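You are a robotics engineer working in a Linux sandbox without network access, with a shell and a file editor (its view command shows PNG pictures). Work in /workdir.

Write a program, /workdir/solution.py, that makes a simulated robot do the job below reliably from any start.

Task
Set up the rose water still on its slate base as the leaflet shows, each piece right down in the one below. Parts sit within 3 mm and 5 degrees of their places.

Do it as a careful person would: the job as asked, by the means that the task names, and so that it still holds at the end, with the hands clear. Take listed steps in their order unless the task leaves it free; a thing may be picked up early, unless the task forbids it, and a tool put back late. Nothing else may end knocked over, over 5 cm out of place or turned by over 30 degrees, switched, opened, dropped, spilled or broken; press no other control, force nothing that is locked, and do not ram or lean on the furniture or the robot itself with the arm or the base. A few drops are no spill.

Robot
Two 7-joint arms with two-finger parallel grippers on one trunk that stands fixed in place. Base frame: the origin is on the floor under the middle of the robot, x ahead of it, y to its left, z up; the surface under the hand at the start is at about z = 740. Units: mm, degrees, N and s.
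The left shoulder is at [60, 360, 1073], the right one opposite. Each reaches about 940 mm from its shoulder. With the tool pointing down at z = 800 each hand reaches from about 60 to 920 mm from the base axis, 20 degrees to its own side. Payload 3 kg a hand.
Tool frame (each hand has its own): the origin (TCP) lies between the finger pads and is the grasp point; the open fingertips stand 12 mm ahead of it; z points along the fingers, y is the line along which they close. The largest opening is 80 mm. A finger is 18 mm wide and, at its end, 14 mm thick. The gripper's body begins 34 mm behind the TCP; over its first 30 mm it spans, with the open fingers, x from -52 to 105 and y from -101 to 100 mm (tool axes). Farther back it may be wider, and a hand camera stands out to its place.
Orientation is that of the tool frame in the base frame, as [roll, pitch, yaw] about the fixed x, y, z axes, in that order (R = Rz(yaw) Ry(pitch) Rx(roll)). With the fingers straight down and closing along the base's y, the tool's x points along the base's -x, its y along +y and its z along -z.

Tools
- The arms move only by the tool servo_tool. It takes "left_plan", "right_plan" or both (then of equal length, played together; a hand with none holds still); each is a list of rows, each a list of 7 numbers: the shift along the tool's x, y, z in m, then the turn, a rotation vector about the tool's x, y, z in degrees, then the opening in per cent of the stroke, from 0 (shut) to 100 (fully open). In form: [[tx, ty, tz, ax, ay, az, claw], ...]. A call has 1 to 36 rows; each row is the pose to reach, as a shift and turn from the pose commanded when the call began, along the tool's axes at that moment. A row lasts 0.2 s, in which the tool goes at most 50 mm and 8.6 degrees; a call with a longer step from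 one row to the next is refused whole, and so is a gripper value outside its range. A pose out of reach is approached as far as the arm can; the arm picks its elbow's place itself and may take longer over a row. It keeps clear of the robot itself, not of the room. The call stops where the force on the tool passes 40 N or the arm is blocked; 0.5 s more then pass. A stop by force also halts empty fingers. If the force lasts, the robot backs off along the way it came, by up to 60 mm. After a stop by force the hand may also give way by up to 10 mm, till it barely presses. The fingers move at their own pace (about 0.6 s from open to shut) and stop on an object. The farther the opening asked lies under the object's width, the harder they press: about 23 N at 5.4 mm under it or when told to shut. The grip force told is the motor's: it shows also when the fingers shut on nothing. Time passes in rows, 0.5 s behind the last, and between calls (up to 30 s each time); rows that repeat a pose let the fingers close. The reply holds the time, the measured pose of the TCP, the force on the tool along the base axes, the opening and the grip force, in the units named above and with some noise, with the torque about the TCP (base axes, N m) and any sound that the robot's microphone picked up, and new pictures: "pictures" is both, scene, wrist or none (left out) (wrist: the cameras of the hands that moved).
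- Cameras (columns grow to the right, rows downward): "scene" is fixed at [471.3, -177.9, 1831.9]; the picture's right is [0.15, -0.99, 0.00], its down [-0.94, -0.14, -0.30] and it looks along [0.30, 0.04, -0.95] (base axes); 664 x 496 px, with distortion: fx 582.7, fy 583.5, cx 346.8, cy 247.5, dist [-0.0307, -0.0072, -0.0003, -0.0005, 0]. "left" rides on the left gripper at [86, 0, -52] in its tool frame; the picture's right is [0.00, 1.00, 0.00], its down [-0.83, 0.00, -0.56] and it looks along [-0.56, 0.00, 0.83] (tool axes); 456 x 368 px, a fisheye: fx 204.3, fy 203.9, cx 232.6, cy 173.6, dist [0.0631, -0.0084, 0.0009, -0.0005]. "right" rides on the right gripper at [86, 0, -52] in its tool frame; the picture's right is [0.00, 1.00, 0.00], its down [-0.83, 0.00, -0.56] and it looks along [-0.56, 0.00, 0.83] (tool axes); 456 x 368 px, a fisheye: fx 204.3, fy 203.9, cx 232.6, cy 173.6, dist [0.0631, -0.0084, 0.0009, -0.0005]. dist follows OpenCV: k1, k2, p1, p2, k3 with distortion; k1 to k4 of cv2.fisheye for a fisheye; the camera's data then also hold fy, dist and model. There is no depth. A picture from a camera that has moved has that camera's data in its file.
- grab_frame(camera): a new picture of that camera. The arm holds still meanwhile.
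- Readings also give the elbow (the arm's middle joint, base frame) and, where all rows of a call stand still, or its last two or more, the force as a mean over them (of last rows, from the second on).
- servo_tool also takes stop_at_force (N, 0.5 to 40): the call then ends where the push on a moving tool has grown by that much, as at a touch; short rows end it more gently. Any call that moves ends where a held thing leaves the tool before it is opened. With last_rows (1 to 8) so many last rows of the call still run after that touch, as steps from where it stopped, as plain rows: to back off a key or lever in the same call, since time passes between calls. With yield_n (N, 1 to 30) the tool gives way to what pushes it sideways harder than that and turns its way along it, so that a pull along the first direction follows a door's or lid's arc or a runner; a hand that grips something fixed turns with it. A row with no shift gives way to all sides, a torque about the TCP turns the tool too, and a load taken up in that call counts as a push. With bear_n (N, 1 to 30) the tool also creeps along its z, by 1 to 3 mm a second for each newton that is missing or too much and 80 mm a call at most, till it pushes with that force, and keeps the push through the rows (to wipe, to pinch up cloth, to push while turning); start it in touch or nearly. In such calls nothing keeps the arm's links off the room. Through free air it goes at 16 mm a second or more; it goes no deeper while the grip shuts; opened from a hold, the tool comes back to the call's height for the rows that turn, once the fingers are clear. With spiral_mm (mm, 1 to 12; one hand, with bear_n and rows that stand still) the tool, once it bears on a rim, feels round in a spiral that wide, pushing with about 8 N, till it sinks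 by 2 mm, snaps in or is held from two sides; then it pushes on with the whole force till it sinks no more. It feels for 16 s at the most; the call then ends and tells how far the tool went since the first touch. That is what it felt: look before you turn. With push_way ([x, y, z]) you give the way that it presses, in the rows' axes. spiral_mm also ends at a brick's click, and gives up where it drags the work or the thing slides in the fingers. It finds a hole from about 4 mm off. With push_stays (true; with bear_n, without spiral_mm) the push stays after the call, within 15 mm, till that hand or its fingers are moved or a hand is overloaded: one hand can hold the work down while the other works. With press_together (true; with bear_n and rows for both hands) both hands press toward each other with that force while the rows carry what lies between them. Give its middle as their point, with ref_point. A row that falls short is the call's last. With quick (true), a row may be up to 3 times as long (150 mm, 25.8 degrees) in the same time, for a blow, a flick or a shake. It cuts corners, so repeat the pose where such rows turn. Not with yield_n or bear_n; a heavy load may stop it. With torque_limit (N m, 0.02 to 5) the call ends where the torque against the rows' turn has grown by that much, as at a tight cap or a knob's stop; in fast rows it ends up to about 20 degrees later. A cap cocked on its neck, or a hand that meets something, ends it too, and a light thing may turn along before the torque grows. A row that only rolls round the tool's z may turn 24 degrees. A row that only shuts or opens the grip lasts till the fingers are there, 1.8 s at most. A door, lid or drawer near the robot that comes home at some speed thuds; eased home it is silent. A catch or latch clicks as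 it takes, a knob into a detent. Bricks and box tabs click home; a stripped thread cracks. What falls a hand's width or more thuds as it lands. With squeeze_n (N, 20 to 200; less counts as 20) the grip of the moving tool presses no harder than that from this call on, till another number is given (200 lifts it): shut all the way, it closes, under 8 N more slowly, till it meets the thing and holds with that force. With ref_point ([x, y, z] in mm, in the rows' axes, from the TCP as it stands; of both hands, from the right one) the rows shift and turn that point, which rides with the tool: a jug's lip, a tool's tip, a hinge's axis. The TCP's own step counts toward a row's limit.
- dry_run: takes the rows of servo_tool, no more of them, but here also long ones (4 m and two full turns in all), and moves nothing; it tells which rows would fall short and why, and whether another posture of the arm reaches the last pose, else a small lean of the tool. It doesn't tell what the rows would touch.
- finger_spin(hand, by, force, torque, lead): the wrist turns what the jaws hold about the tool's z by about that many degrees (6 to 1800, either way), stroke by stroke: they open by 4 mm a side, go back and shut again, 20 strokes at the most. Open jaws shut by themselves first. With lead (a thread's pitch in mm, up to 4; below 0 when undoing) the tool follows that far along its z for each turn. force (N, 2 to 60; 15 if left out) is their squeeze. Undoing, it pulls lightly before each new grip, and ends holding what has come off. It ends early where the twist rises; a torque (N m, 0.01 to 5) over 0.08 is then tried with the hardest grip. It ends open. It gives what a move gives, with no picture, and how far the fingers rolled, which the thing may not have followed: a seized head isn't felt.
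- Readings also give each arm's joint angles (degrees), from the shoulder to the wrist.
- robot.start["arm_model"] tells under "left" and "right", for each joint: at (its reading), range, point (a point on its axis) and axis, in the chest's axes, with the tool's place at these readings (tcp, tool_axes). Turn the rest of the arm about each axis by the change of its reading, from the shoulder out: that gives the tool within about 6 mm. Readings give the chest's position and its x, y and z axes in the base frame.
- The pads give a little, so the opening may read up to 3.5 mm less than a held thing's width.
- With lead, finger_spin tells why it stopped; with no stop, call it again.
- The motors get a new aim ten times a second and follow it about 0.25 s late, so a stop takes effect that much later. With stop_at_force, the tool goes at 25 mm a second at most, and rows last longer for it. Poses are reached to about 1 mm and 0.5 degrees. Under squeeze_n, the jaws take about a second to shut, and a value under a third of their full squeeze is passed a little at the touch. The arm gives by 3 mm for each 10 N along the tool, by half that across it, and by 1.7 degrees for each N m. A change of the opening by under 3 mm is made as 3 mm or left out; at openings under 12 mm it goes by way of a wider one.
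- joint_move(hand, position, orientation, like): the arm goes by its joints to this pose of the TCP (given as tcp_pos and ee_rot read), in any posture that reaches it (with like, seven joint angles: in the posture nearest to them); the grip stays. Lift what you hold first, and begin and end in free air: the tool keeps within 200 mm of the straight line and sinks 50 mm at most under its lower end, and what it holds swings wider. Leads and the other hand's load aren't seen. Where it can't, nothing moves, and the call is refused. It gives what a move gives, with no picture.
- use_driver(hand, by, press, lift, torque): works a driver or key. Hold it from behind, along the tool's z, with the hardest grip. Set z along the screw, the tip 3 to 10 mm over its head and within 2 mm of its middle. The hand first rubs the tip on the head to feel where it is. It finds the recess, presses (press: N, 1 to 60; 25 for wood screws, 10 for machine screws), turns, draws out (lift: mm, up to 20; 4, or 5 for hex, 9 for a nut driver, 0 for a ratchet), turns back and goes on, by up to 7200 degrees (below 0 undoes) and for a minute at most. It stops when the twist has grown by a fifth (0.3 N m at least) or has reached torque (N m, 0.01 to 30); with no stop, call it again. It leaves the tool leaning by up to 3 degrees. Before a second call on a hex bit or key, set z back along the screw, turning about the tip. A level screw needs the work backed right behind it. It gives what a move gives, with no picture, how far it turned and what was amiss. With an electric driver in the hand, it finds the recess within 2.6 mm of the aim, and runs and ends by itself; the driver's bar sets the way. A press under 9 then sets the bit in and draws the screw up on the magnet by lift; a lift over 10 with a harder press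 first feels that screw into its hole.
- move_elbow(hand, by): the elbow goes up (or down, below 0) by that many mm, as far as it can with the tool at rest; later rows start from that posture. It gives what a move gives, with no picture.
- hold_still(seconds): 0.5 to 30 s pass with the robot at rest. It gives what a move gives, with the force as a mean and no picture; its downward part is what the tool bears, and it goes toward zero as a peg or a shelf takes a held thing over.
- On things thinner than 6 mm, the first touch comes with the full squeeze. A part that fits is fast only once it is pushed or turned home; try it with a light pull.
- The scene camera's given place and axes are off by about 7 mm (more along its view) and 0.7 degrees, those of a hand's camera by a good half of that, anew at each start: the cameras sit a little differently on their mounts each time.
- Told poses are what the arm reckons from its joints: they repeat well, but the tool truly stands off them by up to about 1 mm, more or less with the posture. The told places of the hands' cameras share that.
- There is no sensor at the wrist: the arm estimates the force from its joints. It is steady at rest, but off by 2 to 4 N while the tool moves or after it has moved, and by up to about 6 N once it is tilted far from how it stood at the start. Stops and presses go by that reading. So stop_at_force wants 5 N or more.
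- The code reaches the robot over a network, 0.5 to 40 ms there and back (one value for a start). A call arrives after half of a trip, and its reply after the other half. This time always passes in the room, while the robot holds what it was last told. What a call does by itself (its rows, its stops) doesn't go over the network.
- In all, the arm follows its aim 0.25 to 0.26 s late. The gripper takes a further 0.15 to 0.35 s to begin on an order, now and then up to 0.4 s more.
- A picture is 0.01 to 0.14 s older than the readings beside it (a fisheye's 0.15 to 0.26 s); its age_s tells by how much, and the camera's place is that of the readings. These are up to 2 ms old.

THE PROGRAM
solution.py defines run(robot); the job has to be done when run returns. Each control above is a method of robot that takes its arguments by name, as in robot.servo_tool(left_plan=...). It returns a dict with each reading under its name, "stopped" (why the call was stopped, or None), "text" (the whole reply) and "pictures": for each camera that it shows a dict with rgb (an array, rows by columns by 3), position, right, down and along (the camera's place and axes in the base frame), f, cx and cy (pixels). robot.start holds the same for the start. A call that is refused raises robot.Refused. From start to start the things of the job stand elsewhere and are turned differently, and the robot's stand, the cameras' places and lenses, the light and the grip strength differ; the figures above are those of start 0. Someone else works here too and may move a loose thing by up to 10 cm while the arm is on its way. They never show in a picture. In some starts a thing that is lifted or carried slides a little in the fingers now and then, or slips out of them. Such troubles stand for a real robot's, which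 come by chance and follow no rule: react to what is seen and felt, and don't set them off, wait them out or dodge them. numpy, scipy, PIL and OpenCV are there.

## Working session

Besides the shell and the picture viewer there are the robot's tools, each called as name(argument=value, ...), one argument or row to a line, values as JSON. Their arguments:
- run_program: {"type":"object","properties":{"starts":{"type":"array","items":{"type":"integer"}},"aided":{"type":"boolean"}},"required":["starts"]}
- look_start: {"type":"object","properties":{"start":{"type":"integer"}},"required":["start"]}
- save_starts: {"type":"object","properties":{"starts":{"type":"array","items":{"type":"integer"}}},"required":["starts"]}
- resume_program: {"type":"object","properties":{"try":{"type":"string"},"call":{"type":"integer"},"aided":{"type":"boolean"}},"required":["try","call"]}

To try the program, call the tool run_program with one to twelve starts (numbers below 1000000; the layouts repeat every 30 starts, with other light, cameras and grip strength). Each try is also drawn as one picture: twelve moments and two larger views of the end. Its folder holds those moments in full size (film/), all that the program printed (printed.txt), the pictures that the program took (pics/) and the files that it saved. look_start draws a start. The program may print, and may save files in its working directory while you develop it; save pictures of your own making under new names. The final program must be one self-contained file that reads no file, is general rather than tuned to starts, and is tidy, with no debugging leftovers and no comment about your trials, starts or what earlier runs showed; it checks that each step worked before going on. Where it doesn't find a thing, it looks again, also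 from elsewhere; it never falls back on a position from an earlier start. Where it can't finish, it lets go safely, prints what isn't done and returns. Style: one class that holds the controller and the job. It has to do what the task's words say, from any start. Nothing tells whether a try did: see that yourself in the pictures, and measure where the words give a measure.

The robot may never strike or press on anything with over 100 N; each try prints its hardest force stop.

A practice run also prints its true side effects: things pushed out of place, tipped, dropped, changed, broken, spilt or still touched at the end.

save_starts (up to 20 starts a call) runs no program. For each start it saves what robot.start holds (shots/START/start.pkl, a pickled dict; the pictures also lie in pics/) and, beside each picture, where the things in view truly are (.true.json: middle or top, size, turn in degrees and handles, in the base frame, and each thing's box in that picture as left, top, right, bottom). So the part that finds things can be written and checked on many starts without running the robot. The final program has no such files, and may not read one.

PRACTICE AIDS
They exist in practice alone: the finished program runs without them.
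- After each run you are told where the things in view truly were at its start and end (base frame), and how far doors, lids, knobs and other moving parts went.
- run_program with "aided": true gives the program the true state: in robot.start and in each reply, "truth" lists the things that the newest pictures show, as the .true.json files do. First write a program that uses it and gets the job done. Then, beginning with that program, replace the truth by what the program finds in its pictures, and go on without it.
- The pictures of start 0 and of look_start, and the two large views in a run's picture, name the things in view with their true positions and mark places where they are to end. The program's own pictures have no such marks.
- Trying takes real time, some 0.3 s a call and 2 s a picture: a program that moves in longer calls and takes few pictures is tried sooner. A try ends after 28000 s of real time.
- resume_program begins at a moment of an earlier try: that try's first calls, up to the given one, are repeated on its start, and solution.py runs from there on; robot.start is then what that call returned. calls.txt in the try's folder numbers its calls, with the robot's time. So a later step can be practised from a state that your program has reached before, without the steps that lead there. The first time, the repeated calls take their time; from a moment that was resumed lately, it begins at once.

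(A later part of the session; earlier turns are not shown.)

View /tmp/a.png

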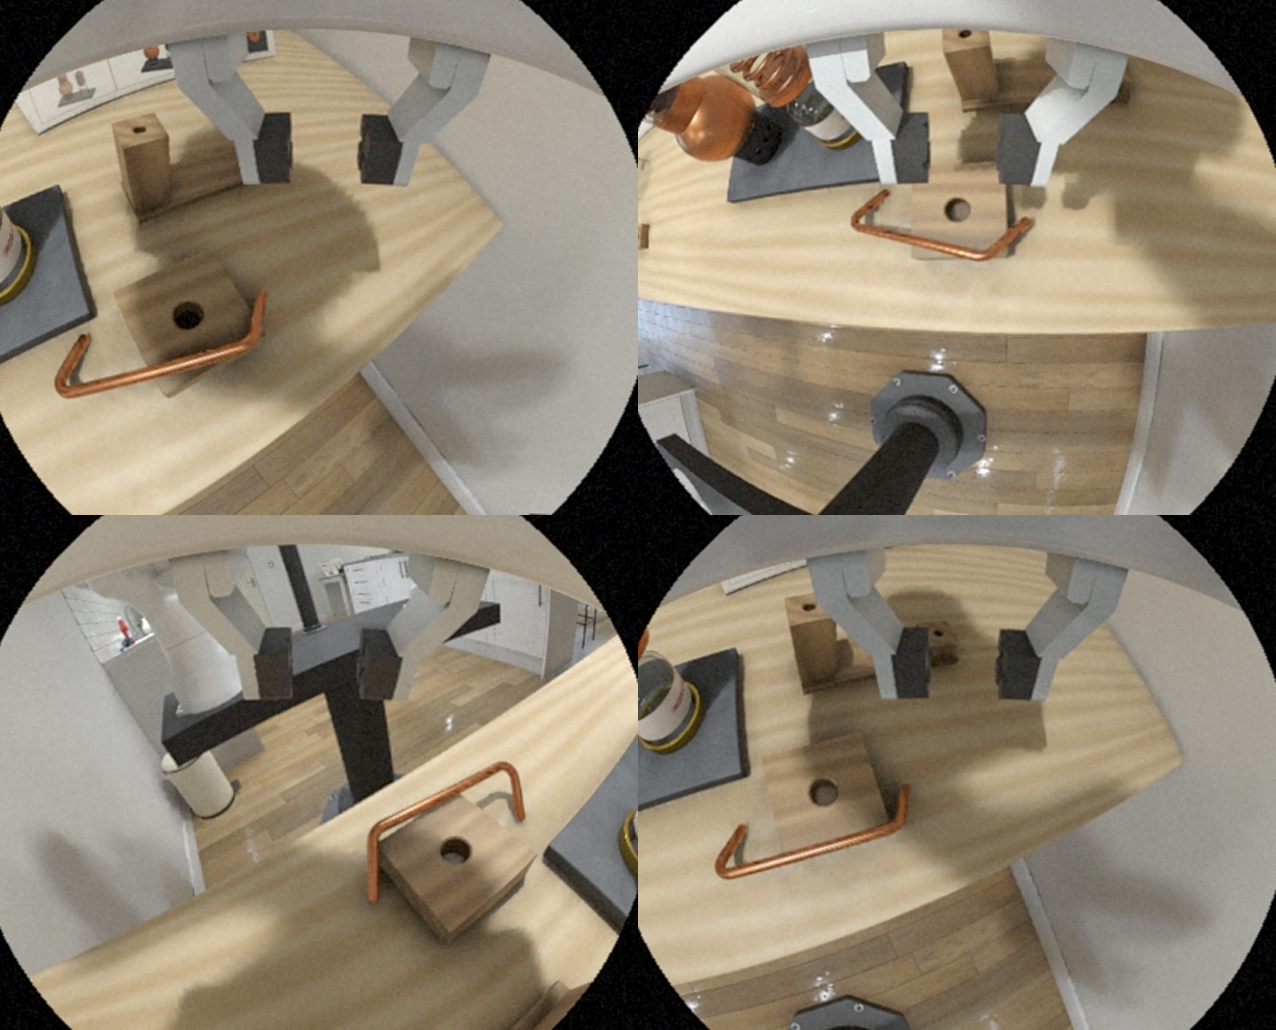

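```bash
cd /workdir; ls; wc -l src/*; cat mk.sh; cat src/3plan.py
```

```text
dev
layouts.json
mk.sh
pics
runs
shots
solution.py
src
start0
tab.py
   265 src/0head.py
    26 src/1init.py
   504 src/2see.py
   453 src/3plan.py
   125 src/4move.py
   550 src/5job.py
     2 src/9run.py
  1925 total
#!/bin/bash
cd /workdir
if [ "$1" = final ]; then cat src/[0-9]*.py > solution.py; else cat src/[0-8]*.py dev/tail.py > solution.py; fi
python3 -c "import ast;ast.parse(open('solution.py').read())" && wc -l solution.py
    # ---------------------------------------------------------------- planning

    def posture(self, hand, p, R):
        """The arm with its elbow up, for rows of tool poses: its joints' places and its leeway."""
        shoulder, z = self.shoulder[hand], R[..., 2]
        flange = p - HAND_LENGTH * z
        out = unit((flange - shoulder) * (1, 1, 0))
        left = np.cross(UP, out)
        aside = (z * left).sum(-1, keepdims=True)
        back = unit(np.cross(left, z))
        offset = unit(back + .45 * aside * np.cross(z, back))
        wrist = flange + WRIST_OFFSET * offset
        length = np.linalg.norm(wrist - shoulder, axis=-1)
        bend = np.arccos(np.clip((FOREARM ** 2 + length ** 2 - UPPER_ARM ** 2) / (2 * FOREARM * length), -1, 1))
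        dip = np.arcsin((shoulder[2] - wrist[..., 2]) / length) + bend
        forearm = np.cos(dip)[..., None] * out - np.sin(dip)[..., None] * UP
        pitch = np.degrees(np.arctan2(-z[..., 2], (z * out).sum(-1)) - dip) - 12
        roll = np.degrees(np.arctan2(-(R[..., 0] * left).sum(-1), (R[..., 0] * back).sum(-1)))
        middle = -45 * HANDS[hand]
        roll = (roll - middle + 180) % 360 - 180
        sideways = np.abs(np.degrees(np.arcsin(aside[..., 0])))
        spare = UPPER_ARM + FOREARM - length
        return Record(wrist=wrist, hinge=np.cross(z, offset), forearm=forearm, spare=spare, sideways=sideways,
                      elbow=wrist - FOREARM * forearm - 280 * aside * left,
                      yaw=roll + middle + np.degrees(np.arctan2(out[..., 1], out[..., 0])),
                      fine=(spare > 4 + .3 * np.maximum(sideways - 17, 0)) & (pitch > -22)
                      & (np.abs(roll) < 154 - sideways) & (sideways < MOST_SIDEWAYS))

    @staticmethod
    def finger_boxes(gap):
        return [(-10, 10, *sorted((side * gap / 2, side * (gap / 2 + thick))), z0, z1)
                for side in (-1, 1) for thick, z0, z1 in ((15, -8, 12), (27, -34, -14))]

    def body_points(self, hand, p, R, gap, load=None):
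        """Points on the underside of hand, load, wrist, forearm and elbow for rows of tool poses."""
        fingers = [box_skin(box, 7) for box in self.finger_boxes(gap)]
        local = np.vstack([self.hand_skin] + fingers + ([] if load is None else [load]))
        arm = self.posture(hand, p, R)
        balls = [arm.wrist + side * arm.hinge - back * arm.forearm
                 for side, back in ((0, 0), (40, 0), (80, 0), (70, 70), (50, 140), (10, 200), (0, 270))]
        return np.concatenate([p[:, None] + local @ R.transpose(0, 2, 1)]
                              + [ball[:, None] + self.ball_skin for ball in balls + [arm.elbow]], 1)

    def height_map(self, things):
        heights = np.full(MAP_SIZE, TABLE, np.float32)
        for thing in things:
            points = thing.shape.skin @ thing.R.T + thing.p
            np.maximum.at(heights, self.map_cells(points), points[:, 2])
        heights[:, :max(0, int((self.table_end - 10 - MAP_ORIGIN[1]) / MAP_STEP))] = 2000
        return heights

    @staticmethod
    def map_cells(points):
        return tuple(np.clip(np.int32((points[..., k] - MAP_ORIGIN[k]) / MAP_STEP + .5), 0, MAP_SIZE[k] - 1)
                     for k in (0, 1))

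    @staticmethod
    def widened(heights, margin):
        size = 2 * int(margin / MAP_STEP) + 1
        return cv2.dilate(heights, cv2.getStructuringElement(cv2.MORPH_ELLIPSE, (size, size)))

    def grown(self, heights, margin):
        heights = self.widened(heights, margin)
        return heights + np.where(heights > TABLE + 30, margin, 1)

    def grasp(self, name, p, R, width, cost, kinds):
        """A tool pose in the part's frame, with the uses that it suits. None if the hand would touch the part."""
        skin = (self.shapes[name].skin - p) @ R
        for box in np.array(HAND_BOXES + ([] if 'plain' in kinds else self.finger_boxes(width + 6))):
            if ((skin > box[::2] - 1) & (skin < box[1::2] + 1)).all(1).any():
                return None
        usual = {'usual'} if 'plain' in kinds and tilt_of(-R) < USUAL_LEAN else set()
        return Record(p=p, R=R, width=width, lean=tilt_of(-R), cost=cost, kinds={'any', *kinds, *usual})

    @staticmethod
    def fingertip_reach(R, way):
        """How far the fingertips' corners stand out from the TCP in a given way."""
        return 12 * abs(R[:, 2] @ way) + 9 * abs(R[:, 0] @ way)

    def round_grasps(self, name):
        """Grasps across a round part, at each of its heights and with all leans from its axis."""
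        grasps = []
        for rank, (height, width) in enumerate(GRIPS[name].usual + GRIPS[name].further):
            for R in (tool_axes(0, lean) for lean in sorted(range(-174, 181, 6), key=abs)):
                plain = rank < len(GRIPS[name].usual)
                back = max(0, self.fingertip_reach(R, UP) - 12) * UP if plain else -4 * R[:, 2]
                grasps.append(self.grasp(name, height * UP + back, R, width, 2 * rank, ['plain'] * plain))
        return list(filter(None, grasps))

    def pipe_grasps(self):
        """Grasps on the pipe: from above on its slope, and from either side for when it has fallen."""
        grasps, (point, way) = [], PIPE_SLOPE
        for yaw, lean, roll in product((0, 180), range(-32, 33, 8), range(-30, 31, 6)):
            R = spin(roll * way) @ tool_axes(yaw, lean)
            kinds = ['plain'] + ['taking'] * (roll == 0 and abs(lean) < 20)
            grasps.append(self.grasp('pipe', point + max(0, self.fingertip_reach(R, UP) - 12) * UP, R, 8, 0, kinds))
        places = [LONG_LEG, SHORT_LEG] + [(point + 4 * UP + offset * way, way) for offset in (-38, -18, 0, 22, 44)]
        for place, side, end, lean, roll in product(places, (-1, 1), (-1, 1), (0, -20, 20), (0, -25, 25)):
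            x, z = end * place[1], spin(roll * place[1]) @ (0, side, 0)
            R = np.c_[x, np.cross(z, x), z] @ turn('y', lean)
            for cost, depth in ((0, 6), (1, 1)):
                grasps.append(self.grasp('pipe', place[0] - (self.fingertip_reach(R, z) - depth) * z, R, 8,
                                         cost + (abs(lean) + abs(roll)) / 10,
                                         ['giving'] * (place is LONG_LEG and end > 0)))
        return list(filter(None, grasps))

    @staticmethod
    def eased(name, grasp):
        """The grasp as it stands when the part is let go while still tipped on the edge of its foot."""
        side = np.sign(grasp.R[0, 2])
        edge = np.array([side * SHAPES[name]['rims'][0][0], 0, 0])
        tip = turn('y', side * np.clip(grasp.lean - 26, 0, TILTS[name].settling))
        return Record(p=edge + tip @ (grasp.p - edge), R=tip @ grasp.R, width=grasp.width)

    def holds(self, hand, part, grasps, maps):
        """Tool poses that hold the part where it is, by grasp and by turn about its axis, with costs."""
        turns = np.array([part.R @ turn('z', a) for a in (range(0, 360, 12) if part.shape.round else (0,))])
        p, R = part.p + np.array([turns @ g.p for g in grasps]), np.array([turns @ g.R for g in grasps])
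        low, high = self.posture(hand, p, R), self.posture(hand, p + 60 * UP, R)
        cost = 3 * ramp(np.minimum(low.spare, high.spare), 25, 0) ** 2 + (low.sideways / 14) ** 2
        cost += (tilt_of(-R) / 20) ** 2 + .3 * ramp(np.abs(low.yaw + 45 * HANDS[hand]), 60, 160)
        cost[~(low.fine & high.fine & (tilt_of(-R) < STEEPEST))] = np.inf
        if part.shape.round:
            cost[np.abs(R[..., 2, 1]) > np.sin(np.radians(MOST_ROLL))] = np.inf
        failures = sum((np.linalg.norm(p - p0, axis=-1) < 30) & ((R * R0).sum((-2, -1)) > 2.8)
                       for p0, R0 in self.failed_holds[hand])
        cost += np.where(failures > 2, np.inf, 8 * failures)
        widths = np.array([[g.width] for g in grasps])
        for width in set(widths.ravel()):
            fine = np.isfinite(cost) & (widths == width)
            points = self.body_points(hand, p[fine], R[fine], width + FINGER_PLAY)
            cells = self.map_cells(points)
            for heights, penalty in maps:
                cost[fine] += np.where((points[..., 2] < heights[cells]).any(1), penalty, 0)
        return p, R, cost, low.yaw

    def obstacle_maps(self, part, things):
        """Height maps with growing margins around all but what the part stands in, each with a penalty."""
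        others = [t for t in things if t.name != part.name]
        below = [t for t in others if t.name in ('slate', 'pipe rest', 'cooler block') + tuple(RINGS) + tuple(PARTS)
                 and np.linalg.norm((t.p - part.p)[:2]) < (75 if part.name == 'pipe' else 10)]
        heights = self.height_map([t for t in others if not any(t is b for b in below)])
        return [(self.grown(heights, margin), penalty)
                for margin, penalty in ((2, np.inf), (4, 20), (8, 5), (14, 2), (22, .7))]

    def takes(self, part, things, kind='usual', hands=HANDS):
        """For each hand that can get at the part: the grasps of a kind that it can use, and their holds."""
        grasps, takes = [g for g in self.part_grasps[part.name] if kind in g.kinds], {}
        maps = self.obstacle_maps(part, things)
        for hand in hands:
            holds = self.holds(hand, part, grasps, maps)
            usable = np.flatnonzero(np.isfinite(holds[2]).any(1))
            if len(usable):
                takes[hand] = [grasps[k] for k in usable], [values[usable] for values in holds]
        return takes

    def plan_transfer(self, part, target, things, check_route=True, takes=None):
        """The cheapest way for one hand to take the part and put it at the target, or None."""
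        maps, options = self.obstacle_maps(target, things), []
        righting = has_fallen(part) and is_upright(target)
        for hand, (grasps, (p0, R0, cost0, yaw0)) in (self.takes(part, things) if takes is None else takes).items():
            puts = [self.eased(part.name, g) for g in grasps] if righting else grasps
            p1, R1, cost1, yaw1 = self.holds(hand, target, puts, maps)
            for k, grasp in enumerate(grasps):
                swing = np.abs(yaw0[k][:, None] - yaw1[k])
                cost = grasp.cost + cost0[k][:, None] + cost1[k] + swing / 200
                if not has_fallen(part):
                    cost += (grasp.lean / 14) ** 2 * ramp(swing, 60, 150)
                i, j = np.unravel_index(cost.argmin(), cost.shape)
                if np.isfinite(cost[i, j]):
                    options.append(Record(hand=hand, cost=cost[i, j], part=part, target=None, onward=None,
                                          width=grasp.width, take=(p0[k, i], R0[k, i]), put=(p1[k, j], R1[k, j])))
        if not (options and check_route):
            return cheapest(options)
        heights = self.headroom([t for t in things if t.name != part.name])
        for option in sorted(options, key=lambda o: o.cost)[:12]:
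            if self.route(option.hand, option.take, option.put, heights, option.width,
                          self.load_points(part, option.take)):
                return option
        return None

    @staticmethod
    def load_points(part, tool):
        return (part.shape.skin[::7] @ part.R.T + part.p - tool[0]) @ tool[1]

    def blend(self, hand, start, goal):
        """Poses from start to goal, turning the way round that the wrist can go."""
        (p0, R0), (p1, R1) = start, goal
        swing = self.posture(hand, p1, R1).yaw - self.posture(hand, p0, R0).yaw
        swing += np.degrees(Rotation.from_matrix(R1 @ (turn('z', swing) @ R0).T).as_rotvec()[2])
        rest = Rotation.from_matrix((turn('z', swing) @ R0).T @ R1).as_rotvec(degrees=True)
        count = int(max(np.linalg.norm((p1 - p0)[:2]) / 14, (abs(swing) + np.linalg.norm(rest)) / 4)) + 1
        return [(p0 + t * (p1 - p0), turn('z', t * swing) @ R0 @ spin(t * rest))
                for t in np.linspace(0, 1, count + 1)]

    def headroom(self, things):
        return self.widened(self.height_map(things), 18) + CARRY_CLEARANCE

    def route(self, hand, start, goal, heights, gap, load=None, via=None):
        """The lowest poses from above start to above goal that stay over a height map, or None."""
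        if load is None:
            heights = np.maximum(heights, TABLE + EMPTY_HEIGHT)

        def drawn_in(pose, radius):
            p, R = pose
            way = (p - self.shoulder[hand]) * (1, 1, 0)
            if load is None:
                R = tool_axes(self.posture(hand, p, R).yaw)
            return p - unit(way) * max(0, np.linalg.norm(way) - radius), R

        detours = [[]] + [[drawn_in(start, radius), drawn_in(goal, radius)] for radius in (740, 680, 620)]
        for detour in ([[via]] if via else []) + detours:
            stops = [start] + detour + [goal]
            p, R = (np.array(v) for v in zip(*[pose for a, b in zip(stops, stops[1:])
                                               for pose in self.blend(hand, a, b)]))
            for _ in range(2):
                points = self.body_points(hand, p, R, gap, load)
                need = p[:, 2] + (heights[self.map_cells(points)] - points[..., 2]).max(1)
                need[[0, -1]] = np.maximum(need[[0, -1]], (start[0][2], goal[0][2]))
                need = ndimage.maximum_filter1d(need, 5)
                need = ndimage.grey_closing(np.pad(need, 99), 99 if load is None else 5)[99:-99]
                climb = 20 if load is None else 45
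                p[:, 2] = (need - climb * np.abs(np.subtract.outer(*[np.arange(len(p))] * 2))).max(1)
            moved = np.linalg.norm((p - start[0])[:, :2], axis=1) > 20
            moved |= np.array([angle_between(r, start[1]) > 10 for r in R])
            moved[-1] = True
            if p[:, 2].max() < 1250 and self.posture(hand, p, R).fine[moved].all():
                return list(zip(p, R))
        return None

    def plan_via(self, plan):
        """A pose to carry a part by, so that it stays low over open table and clear of the table's edge, or None."""
        others = [t for t in self.things.values() if t is not plan.part]
        heights, room = self.headroom(others), self.room_map(others)
        load, (take, put) = self.load_points(plan.part, plan.take), (plan.take, plan.put)
        options = []
        for via in [None] + [(put[0] + distance * turn('z', way)[:, 0], put[1])
                             for distance in (120, 165) for way in range(100, 261, 20)]:
            poses = self.route(plan.hand, take, put, heights, plan.width, load, via)
            if poses:
                p = np.array([take[0]] + [p for p, _ in poses])
                fall = np.clip(p[:, 2] - take[0][2], 0, 120) / 40
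                harm = 1 + 3 * ramp(p[:, 0], 750, 850) + 3 * ramp(p[:, 0], 640, 560) + ramp(room[self.map_cells(p)], 80, 30)
                options.append(Record(via=via, cost=(fall * harm + .2)[1:] @ np.linalg.norm(np.diff(p, axis=0), axis=1)))
        return cheapest(options).via if options else None

    def seat_pose(self, name, things):
        """The part as it is to sit in the piece below it."""
        seat = things[PARTS[name].seat]
        if name != 'pipe':
            return self.thing(name, seat.p + seat.R[:, 2] * PARTS[name].rise)
        high, low = (things[n].p + things[n].R[:, 2] * self.shapes[n].height for n in seats_of(name))
        way = low - high
        return self.thing(name, (*(high + low)[:2] / 2, low[2] - PARTS[name].depth),
                          turn('z', np.degrees(np.arctan2(way[1], way[0]))))

    def built_up_to(self, name, things):
        """The things as they will stand when it is this part's turn."""
        things = dict(things)
        for earlier in list(PARTS)[:list(PARTS).index(name)]:
            things[earlier] = self.seat_pose(earlier, things)
        return things

    def room_map(self, things):
        """The distance from each cell of the table to the nearest thing."""
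        return cv2.distanceTransform(np.uint8(self.height_map(things) <= TABLE), cv2.DIST_L2, 5) * MAP_STEP

    def free_spots(self, part, things):
        """Places on the table where the part could stand for a while, the roomiest near it first."""
        room = self.room_map([t for t in things if t.name != part.name]) - part.shape.radius
        spots = np.array([(x, y, TABLE) for x in range(580, 841, 20) for y in range(-440, 521, 20)])
        room = room[self.map_cells(spots)]
        cost = np.linalg.norm(spots - part.p, axis=1) / 300 + 2 * ramp(room, 90, 20)
        chosen = []
        for k in np.argsort(cost):
            if room[k] > 22 and all(np.linalg.norm(spots[k] - other) > 65 for other in chosen):
                chosen.append(spots[k])
        return chosen

    def plan_relay(self, part, now, avoid=()):
        """A transfer to a free spot from which the part can go to its seat when its turn comes."""
        later, plans = self.built_up_to(part.name, self.things), []
        target, later = self.seat_pose(part.name, later), list(later.values())
        takes = self.takes(part, now, 'any')
        spots = [spot for spot in self.free_spots(part, now + later)
                 if all(np.linalg.norm((spot - p)[:2]) > 170 for p in avoid)]
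        for spot in spots[:24] if takes else ():
            stand = self.thing(part.name, spot)
            second = self.plan_transfer(stand, target, later)
            first = second and self.plan_transfer(part, stand, now, takes=takes)
            if first:
                first.target = stand
                first.cost += second.cost + np.linalg.norm(spot - part.p) / 200 + RELAY_COST
                plans.append(first)
            if len(plans) > 9:
                break
        return cheapest(plans)

    def plan_turn(self, part, now, plan_onward):
        """A transfer that lays a fallen part so that the given planner can go on from there."""
        takes, plans = self.takes(part, now, 'any'), []
        for spot in self.free_spots(part, now)[:8] if takes else ():
            for yaw, tilt in product(range(0, 360, 60), TILTS[part.name].lying):
                laid = self.laid(part.name, spot, turn('z', yaw) @ turn('x', tilt))
                first = self.plan_transfer(part, laid, now, takes=takes)
                second = first and plan_onward(laid)
                if second:
                    first.target = laid
                    first.cost += second.cost + np.linalg.norm(spot - part.p) / 200 + RELAY_COST
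                    plans.append(first)
            if len(plans) > 5:
                break
        return cheapest(plans)

    def plan_righting(self, part, now):
        """A transfer that sets a fallen part upright where it lies."""
        stand = self.thing(part.name, (*self.centre(part)[:2], TABLE))
        return self.plan_transfer(part, stand, now, takes=self.takes(part, now, 'any'))

    def plan_receipts(self):
        """Transfers of the pipe to its seat from poses in the air in which the other hand may hold it out."""
        later = self.built_up_to('pipe', self.things)
        target, later, plans = self.seat_pose('pipe', later), list(later.values()), []
        for hand, y, yaw, tilt, end in product(HANDS, (-90, 0, 90), (-30, 0, 30), (35, 45), (0, 180)):
            R = turn('z', yaw) @ turn('x', -HANDS[hand] * tilt) @ turn('z', end)
            offered = self.thing('pipe', HANDOVER + (0, y, 0) - R @ target.shape.middle, R)
            plans.append(self.plan_transfer(offered, target, later, takes=self.takes(offered, later, 'taking', [hand])))
        return sorted(filter(None, plans), key=lambda plan: plan.cost)

    def plan_handover(self, pipe, now, receipts):
        """A transfer of the fallen pipe, by its long leg, to where the other hand takes it on."""
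        takes, plans = self.takes(pipe, now, 'giving'), []
        for receipt in receipts:
            giver = OTHER_HAND[receipt.hand]
            plan = giver in takes and self.plan_transfer(pipe, receipt.part, now, takes={giver: takes[giver]})
            if plan:
                plan.onward, plan.cost = receipt, plan.cost + receipt.cost
                plans.append(plan)
        return cheapest(plans)

    def plan_aside(self, part, now):
        """A transfer that brings a part to a better place to go on from."""
        if part.name == 'pipe':
            receipts = self.plan_receipts()
            return (self.plan_handover(part, now, receipts)
                    or self.plan_turn(part, now, lambda laid: self.plan_handover(laid, now, receipts[:16])))
        relay = self.plan_relay(part, now)
        if has_fallen(part) and not (relay and relay.cost < 7 * RELAY_COST):
            return cheapest([relay, self.plan_turn(part, now, lambda laid: self.plan_righting(laid, now))])
        return relay

    def plan_part(self, name):
        """The next transfer for a part: to its seat, or to a better place to take it from."""
        part, later = self.things[name], self.built_up_to(name, self.things)
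        direct = not has_fallen(part) and self.plan_transfer(part, self.seat_pose(name, later), list(later.values()))
        if (name == 'pipe' and not has_fallen(part)) or (direct and direct.cost < 2 * RELAY_COST):
            return direct
        return cheapest([direct, self.plan_aside(part, list(self.things.values()))])

    def plan_clearing(self, name):
        """A transfer that takes a later part out of this one's way."""
        part, target, plans = self.things[name], self.seat_pose(name, self.things), []
        for other in (self.things[n] for n in self.remaining() if n not in (name, 'pipe')):
            if min(np.linalg.norm((other.p - t.p)[:2]) for t in (part, target)) < 190:
                freed = self.plan_transfer(part, target, [t for t in self.things.values() if t is not other])
                plan = freed and self.plan_relay(other, list(self.things.values()), (part.p, target.p))
                if plan:
                    plan.cost += freed.cost
                    plans.append(plan)
        return cheapest(plans)

    def plan_freeing(self, name):
        """A transfer that begins to take away what hems a part in, be it loose parts or the top of a stack."""
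        part, now = self.things[name], list(self.things.values())
        loose = sorted((n for n in self.remaining() if n not in (name, 'pipe')),
                       key=lambda n: np.linalg.norm(self.things[n].p - part.p))[:2]
        first, second = ([n for n in reversed(stack) if n in self.seated] for stack in STACKS)
        groups = [near + first[:i] + second[:j] for near in ([], loose[:1], loose[1:], loose)
                  for i in range(len(first) + 1) for j in range(len(second) + 1)]
        chances = set()
        for group in sorted(groups, key=len):
            rest = [t for t in now if t.name not in group]
            chance = sum(np.isfinite(holds[2]).sum() for _, holds in self.takes(part, rest, 'any').values())
            if group and chance not in chances and self.plan_aside(part, rest):
                plan = self.plan_relay(self.things[group[0]], now, [part.p])
                if plan:
                    return plan
            chances.add(chance)
        return None

    def plan_next(self, name):
        """The transfer that best brings on the part whose turn it is."""
        plan = self.plan_part(name)
        if not has_fallen(self.things[name]) and name == self.remaining()[0] and not (
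                plan and plan.cost < 3 * RELAY_COST):
            plan = cheapest([plan, self.plan_clearing(name)])
        return plan or self.plan_freeing(name)

    def effort(self, things):
        """How awkward the whole job is with the things standing so."""
        total = 0
        for name in PARTS:
            later = self.built_up_to(name, things)
            target, others = self.seat_pose(name, later), list(later.values())
            cost = getattr(self.plan_transfer(things[name], target, others, False), 'cost', 100)
            if cost > 2 * RELAY_COST and name != 'pipe':
                cost = min(cost, 2 * RELAY_COST + getattr(self.plan_transfer(target, target, others, False),
                                                          'cost', 100))
            total += cost
        return total

    def with_slate(self, p, R):
        things = dict(self.things, slate=self.thing('slate', p, R))
        things.update({name: self.thing(name, p + R @ offset) for name, offset in RINGS.items()})
        return things

    def plan_slate_shift(self):
        """A small shift of the slate by its large ring, if the job is out of easy reach without one."""
        slate, ring = self.things['slate'], self.things['large ring']
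        limit = self.effort(self.things) - 2 * RELAY_COST
        if limit < 20:
            return None
        others = [t for t in self.things.values() if t.name != 'slate' and t.name not in RINGS]
        heights, best = self.grown(self.height_map(others), 8), None
        for way in range(120, 241, 20):
            for angle in (0, -18, 18):
                for length in (40, 25):
                    shift = turn('z', way)[:, 0] * length
                    sweep = np.vstack([slate.p + t * shift + slate.shape.skin[::3] @ (turn('z', t * angle) @ slate.R).T
                                       for t in (.3, .6, 1)])
                    if (heights[self.map_cells(sweep)] < TABLE + 5).all():
                        things = self.with_slate(slate.p + shift, turn('z', angle) @ slate.R)
                        plan = self.plan_slide(ring, things['large ring'], angle, others)
                        cost = plan.cost + self.effort(things) + abs(angle) / 6 if plan else np.inf
                        if cost < limit:
                            best, limit = plan, cost
                            best.target = things['slate']
                        break
        return best

    def plan_slide(self, ring, target, angle, others):
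        """A hold on the ring that can follow it over the table to the target."""
        grasps, options = [g for g in self.part_grasps[ring.name] if 'usual' in g.kinds], []
        ends = ring, self.thing(ring.name, target.p, turn('z', angle) @ ring.R)
        maps = self.obstacle_maps(ring, others)
        for hand in HANDS:
            (p0, R0, cost0, yaw0), (p1, R1, cost1, yaw1) = (self.holds(hand, t, grasps, maps) for t in ends)
            cost = cost0 + cost1 + np.where(abs(yaw1 - yaw0) > 90, np.inf, 0)
            k = np.unravel_index(cost.argmin(), cost.shape)
            options.append(Record(hand=hand, cost=cost[k], part=ring, width=grasps[0].width,
                                  take=(p0[k], R0[k]), put=(p1[k], R1[k])))
        return cheapest(options)
```

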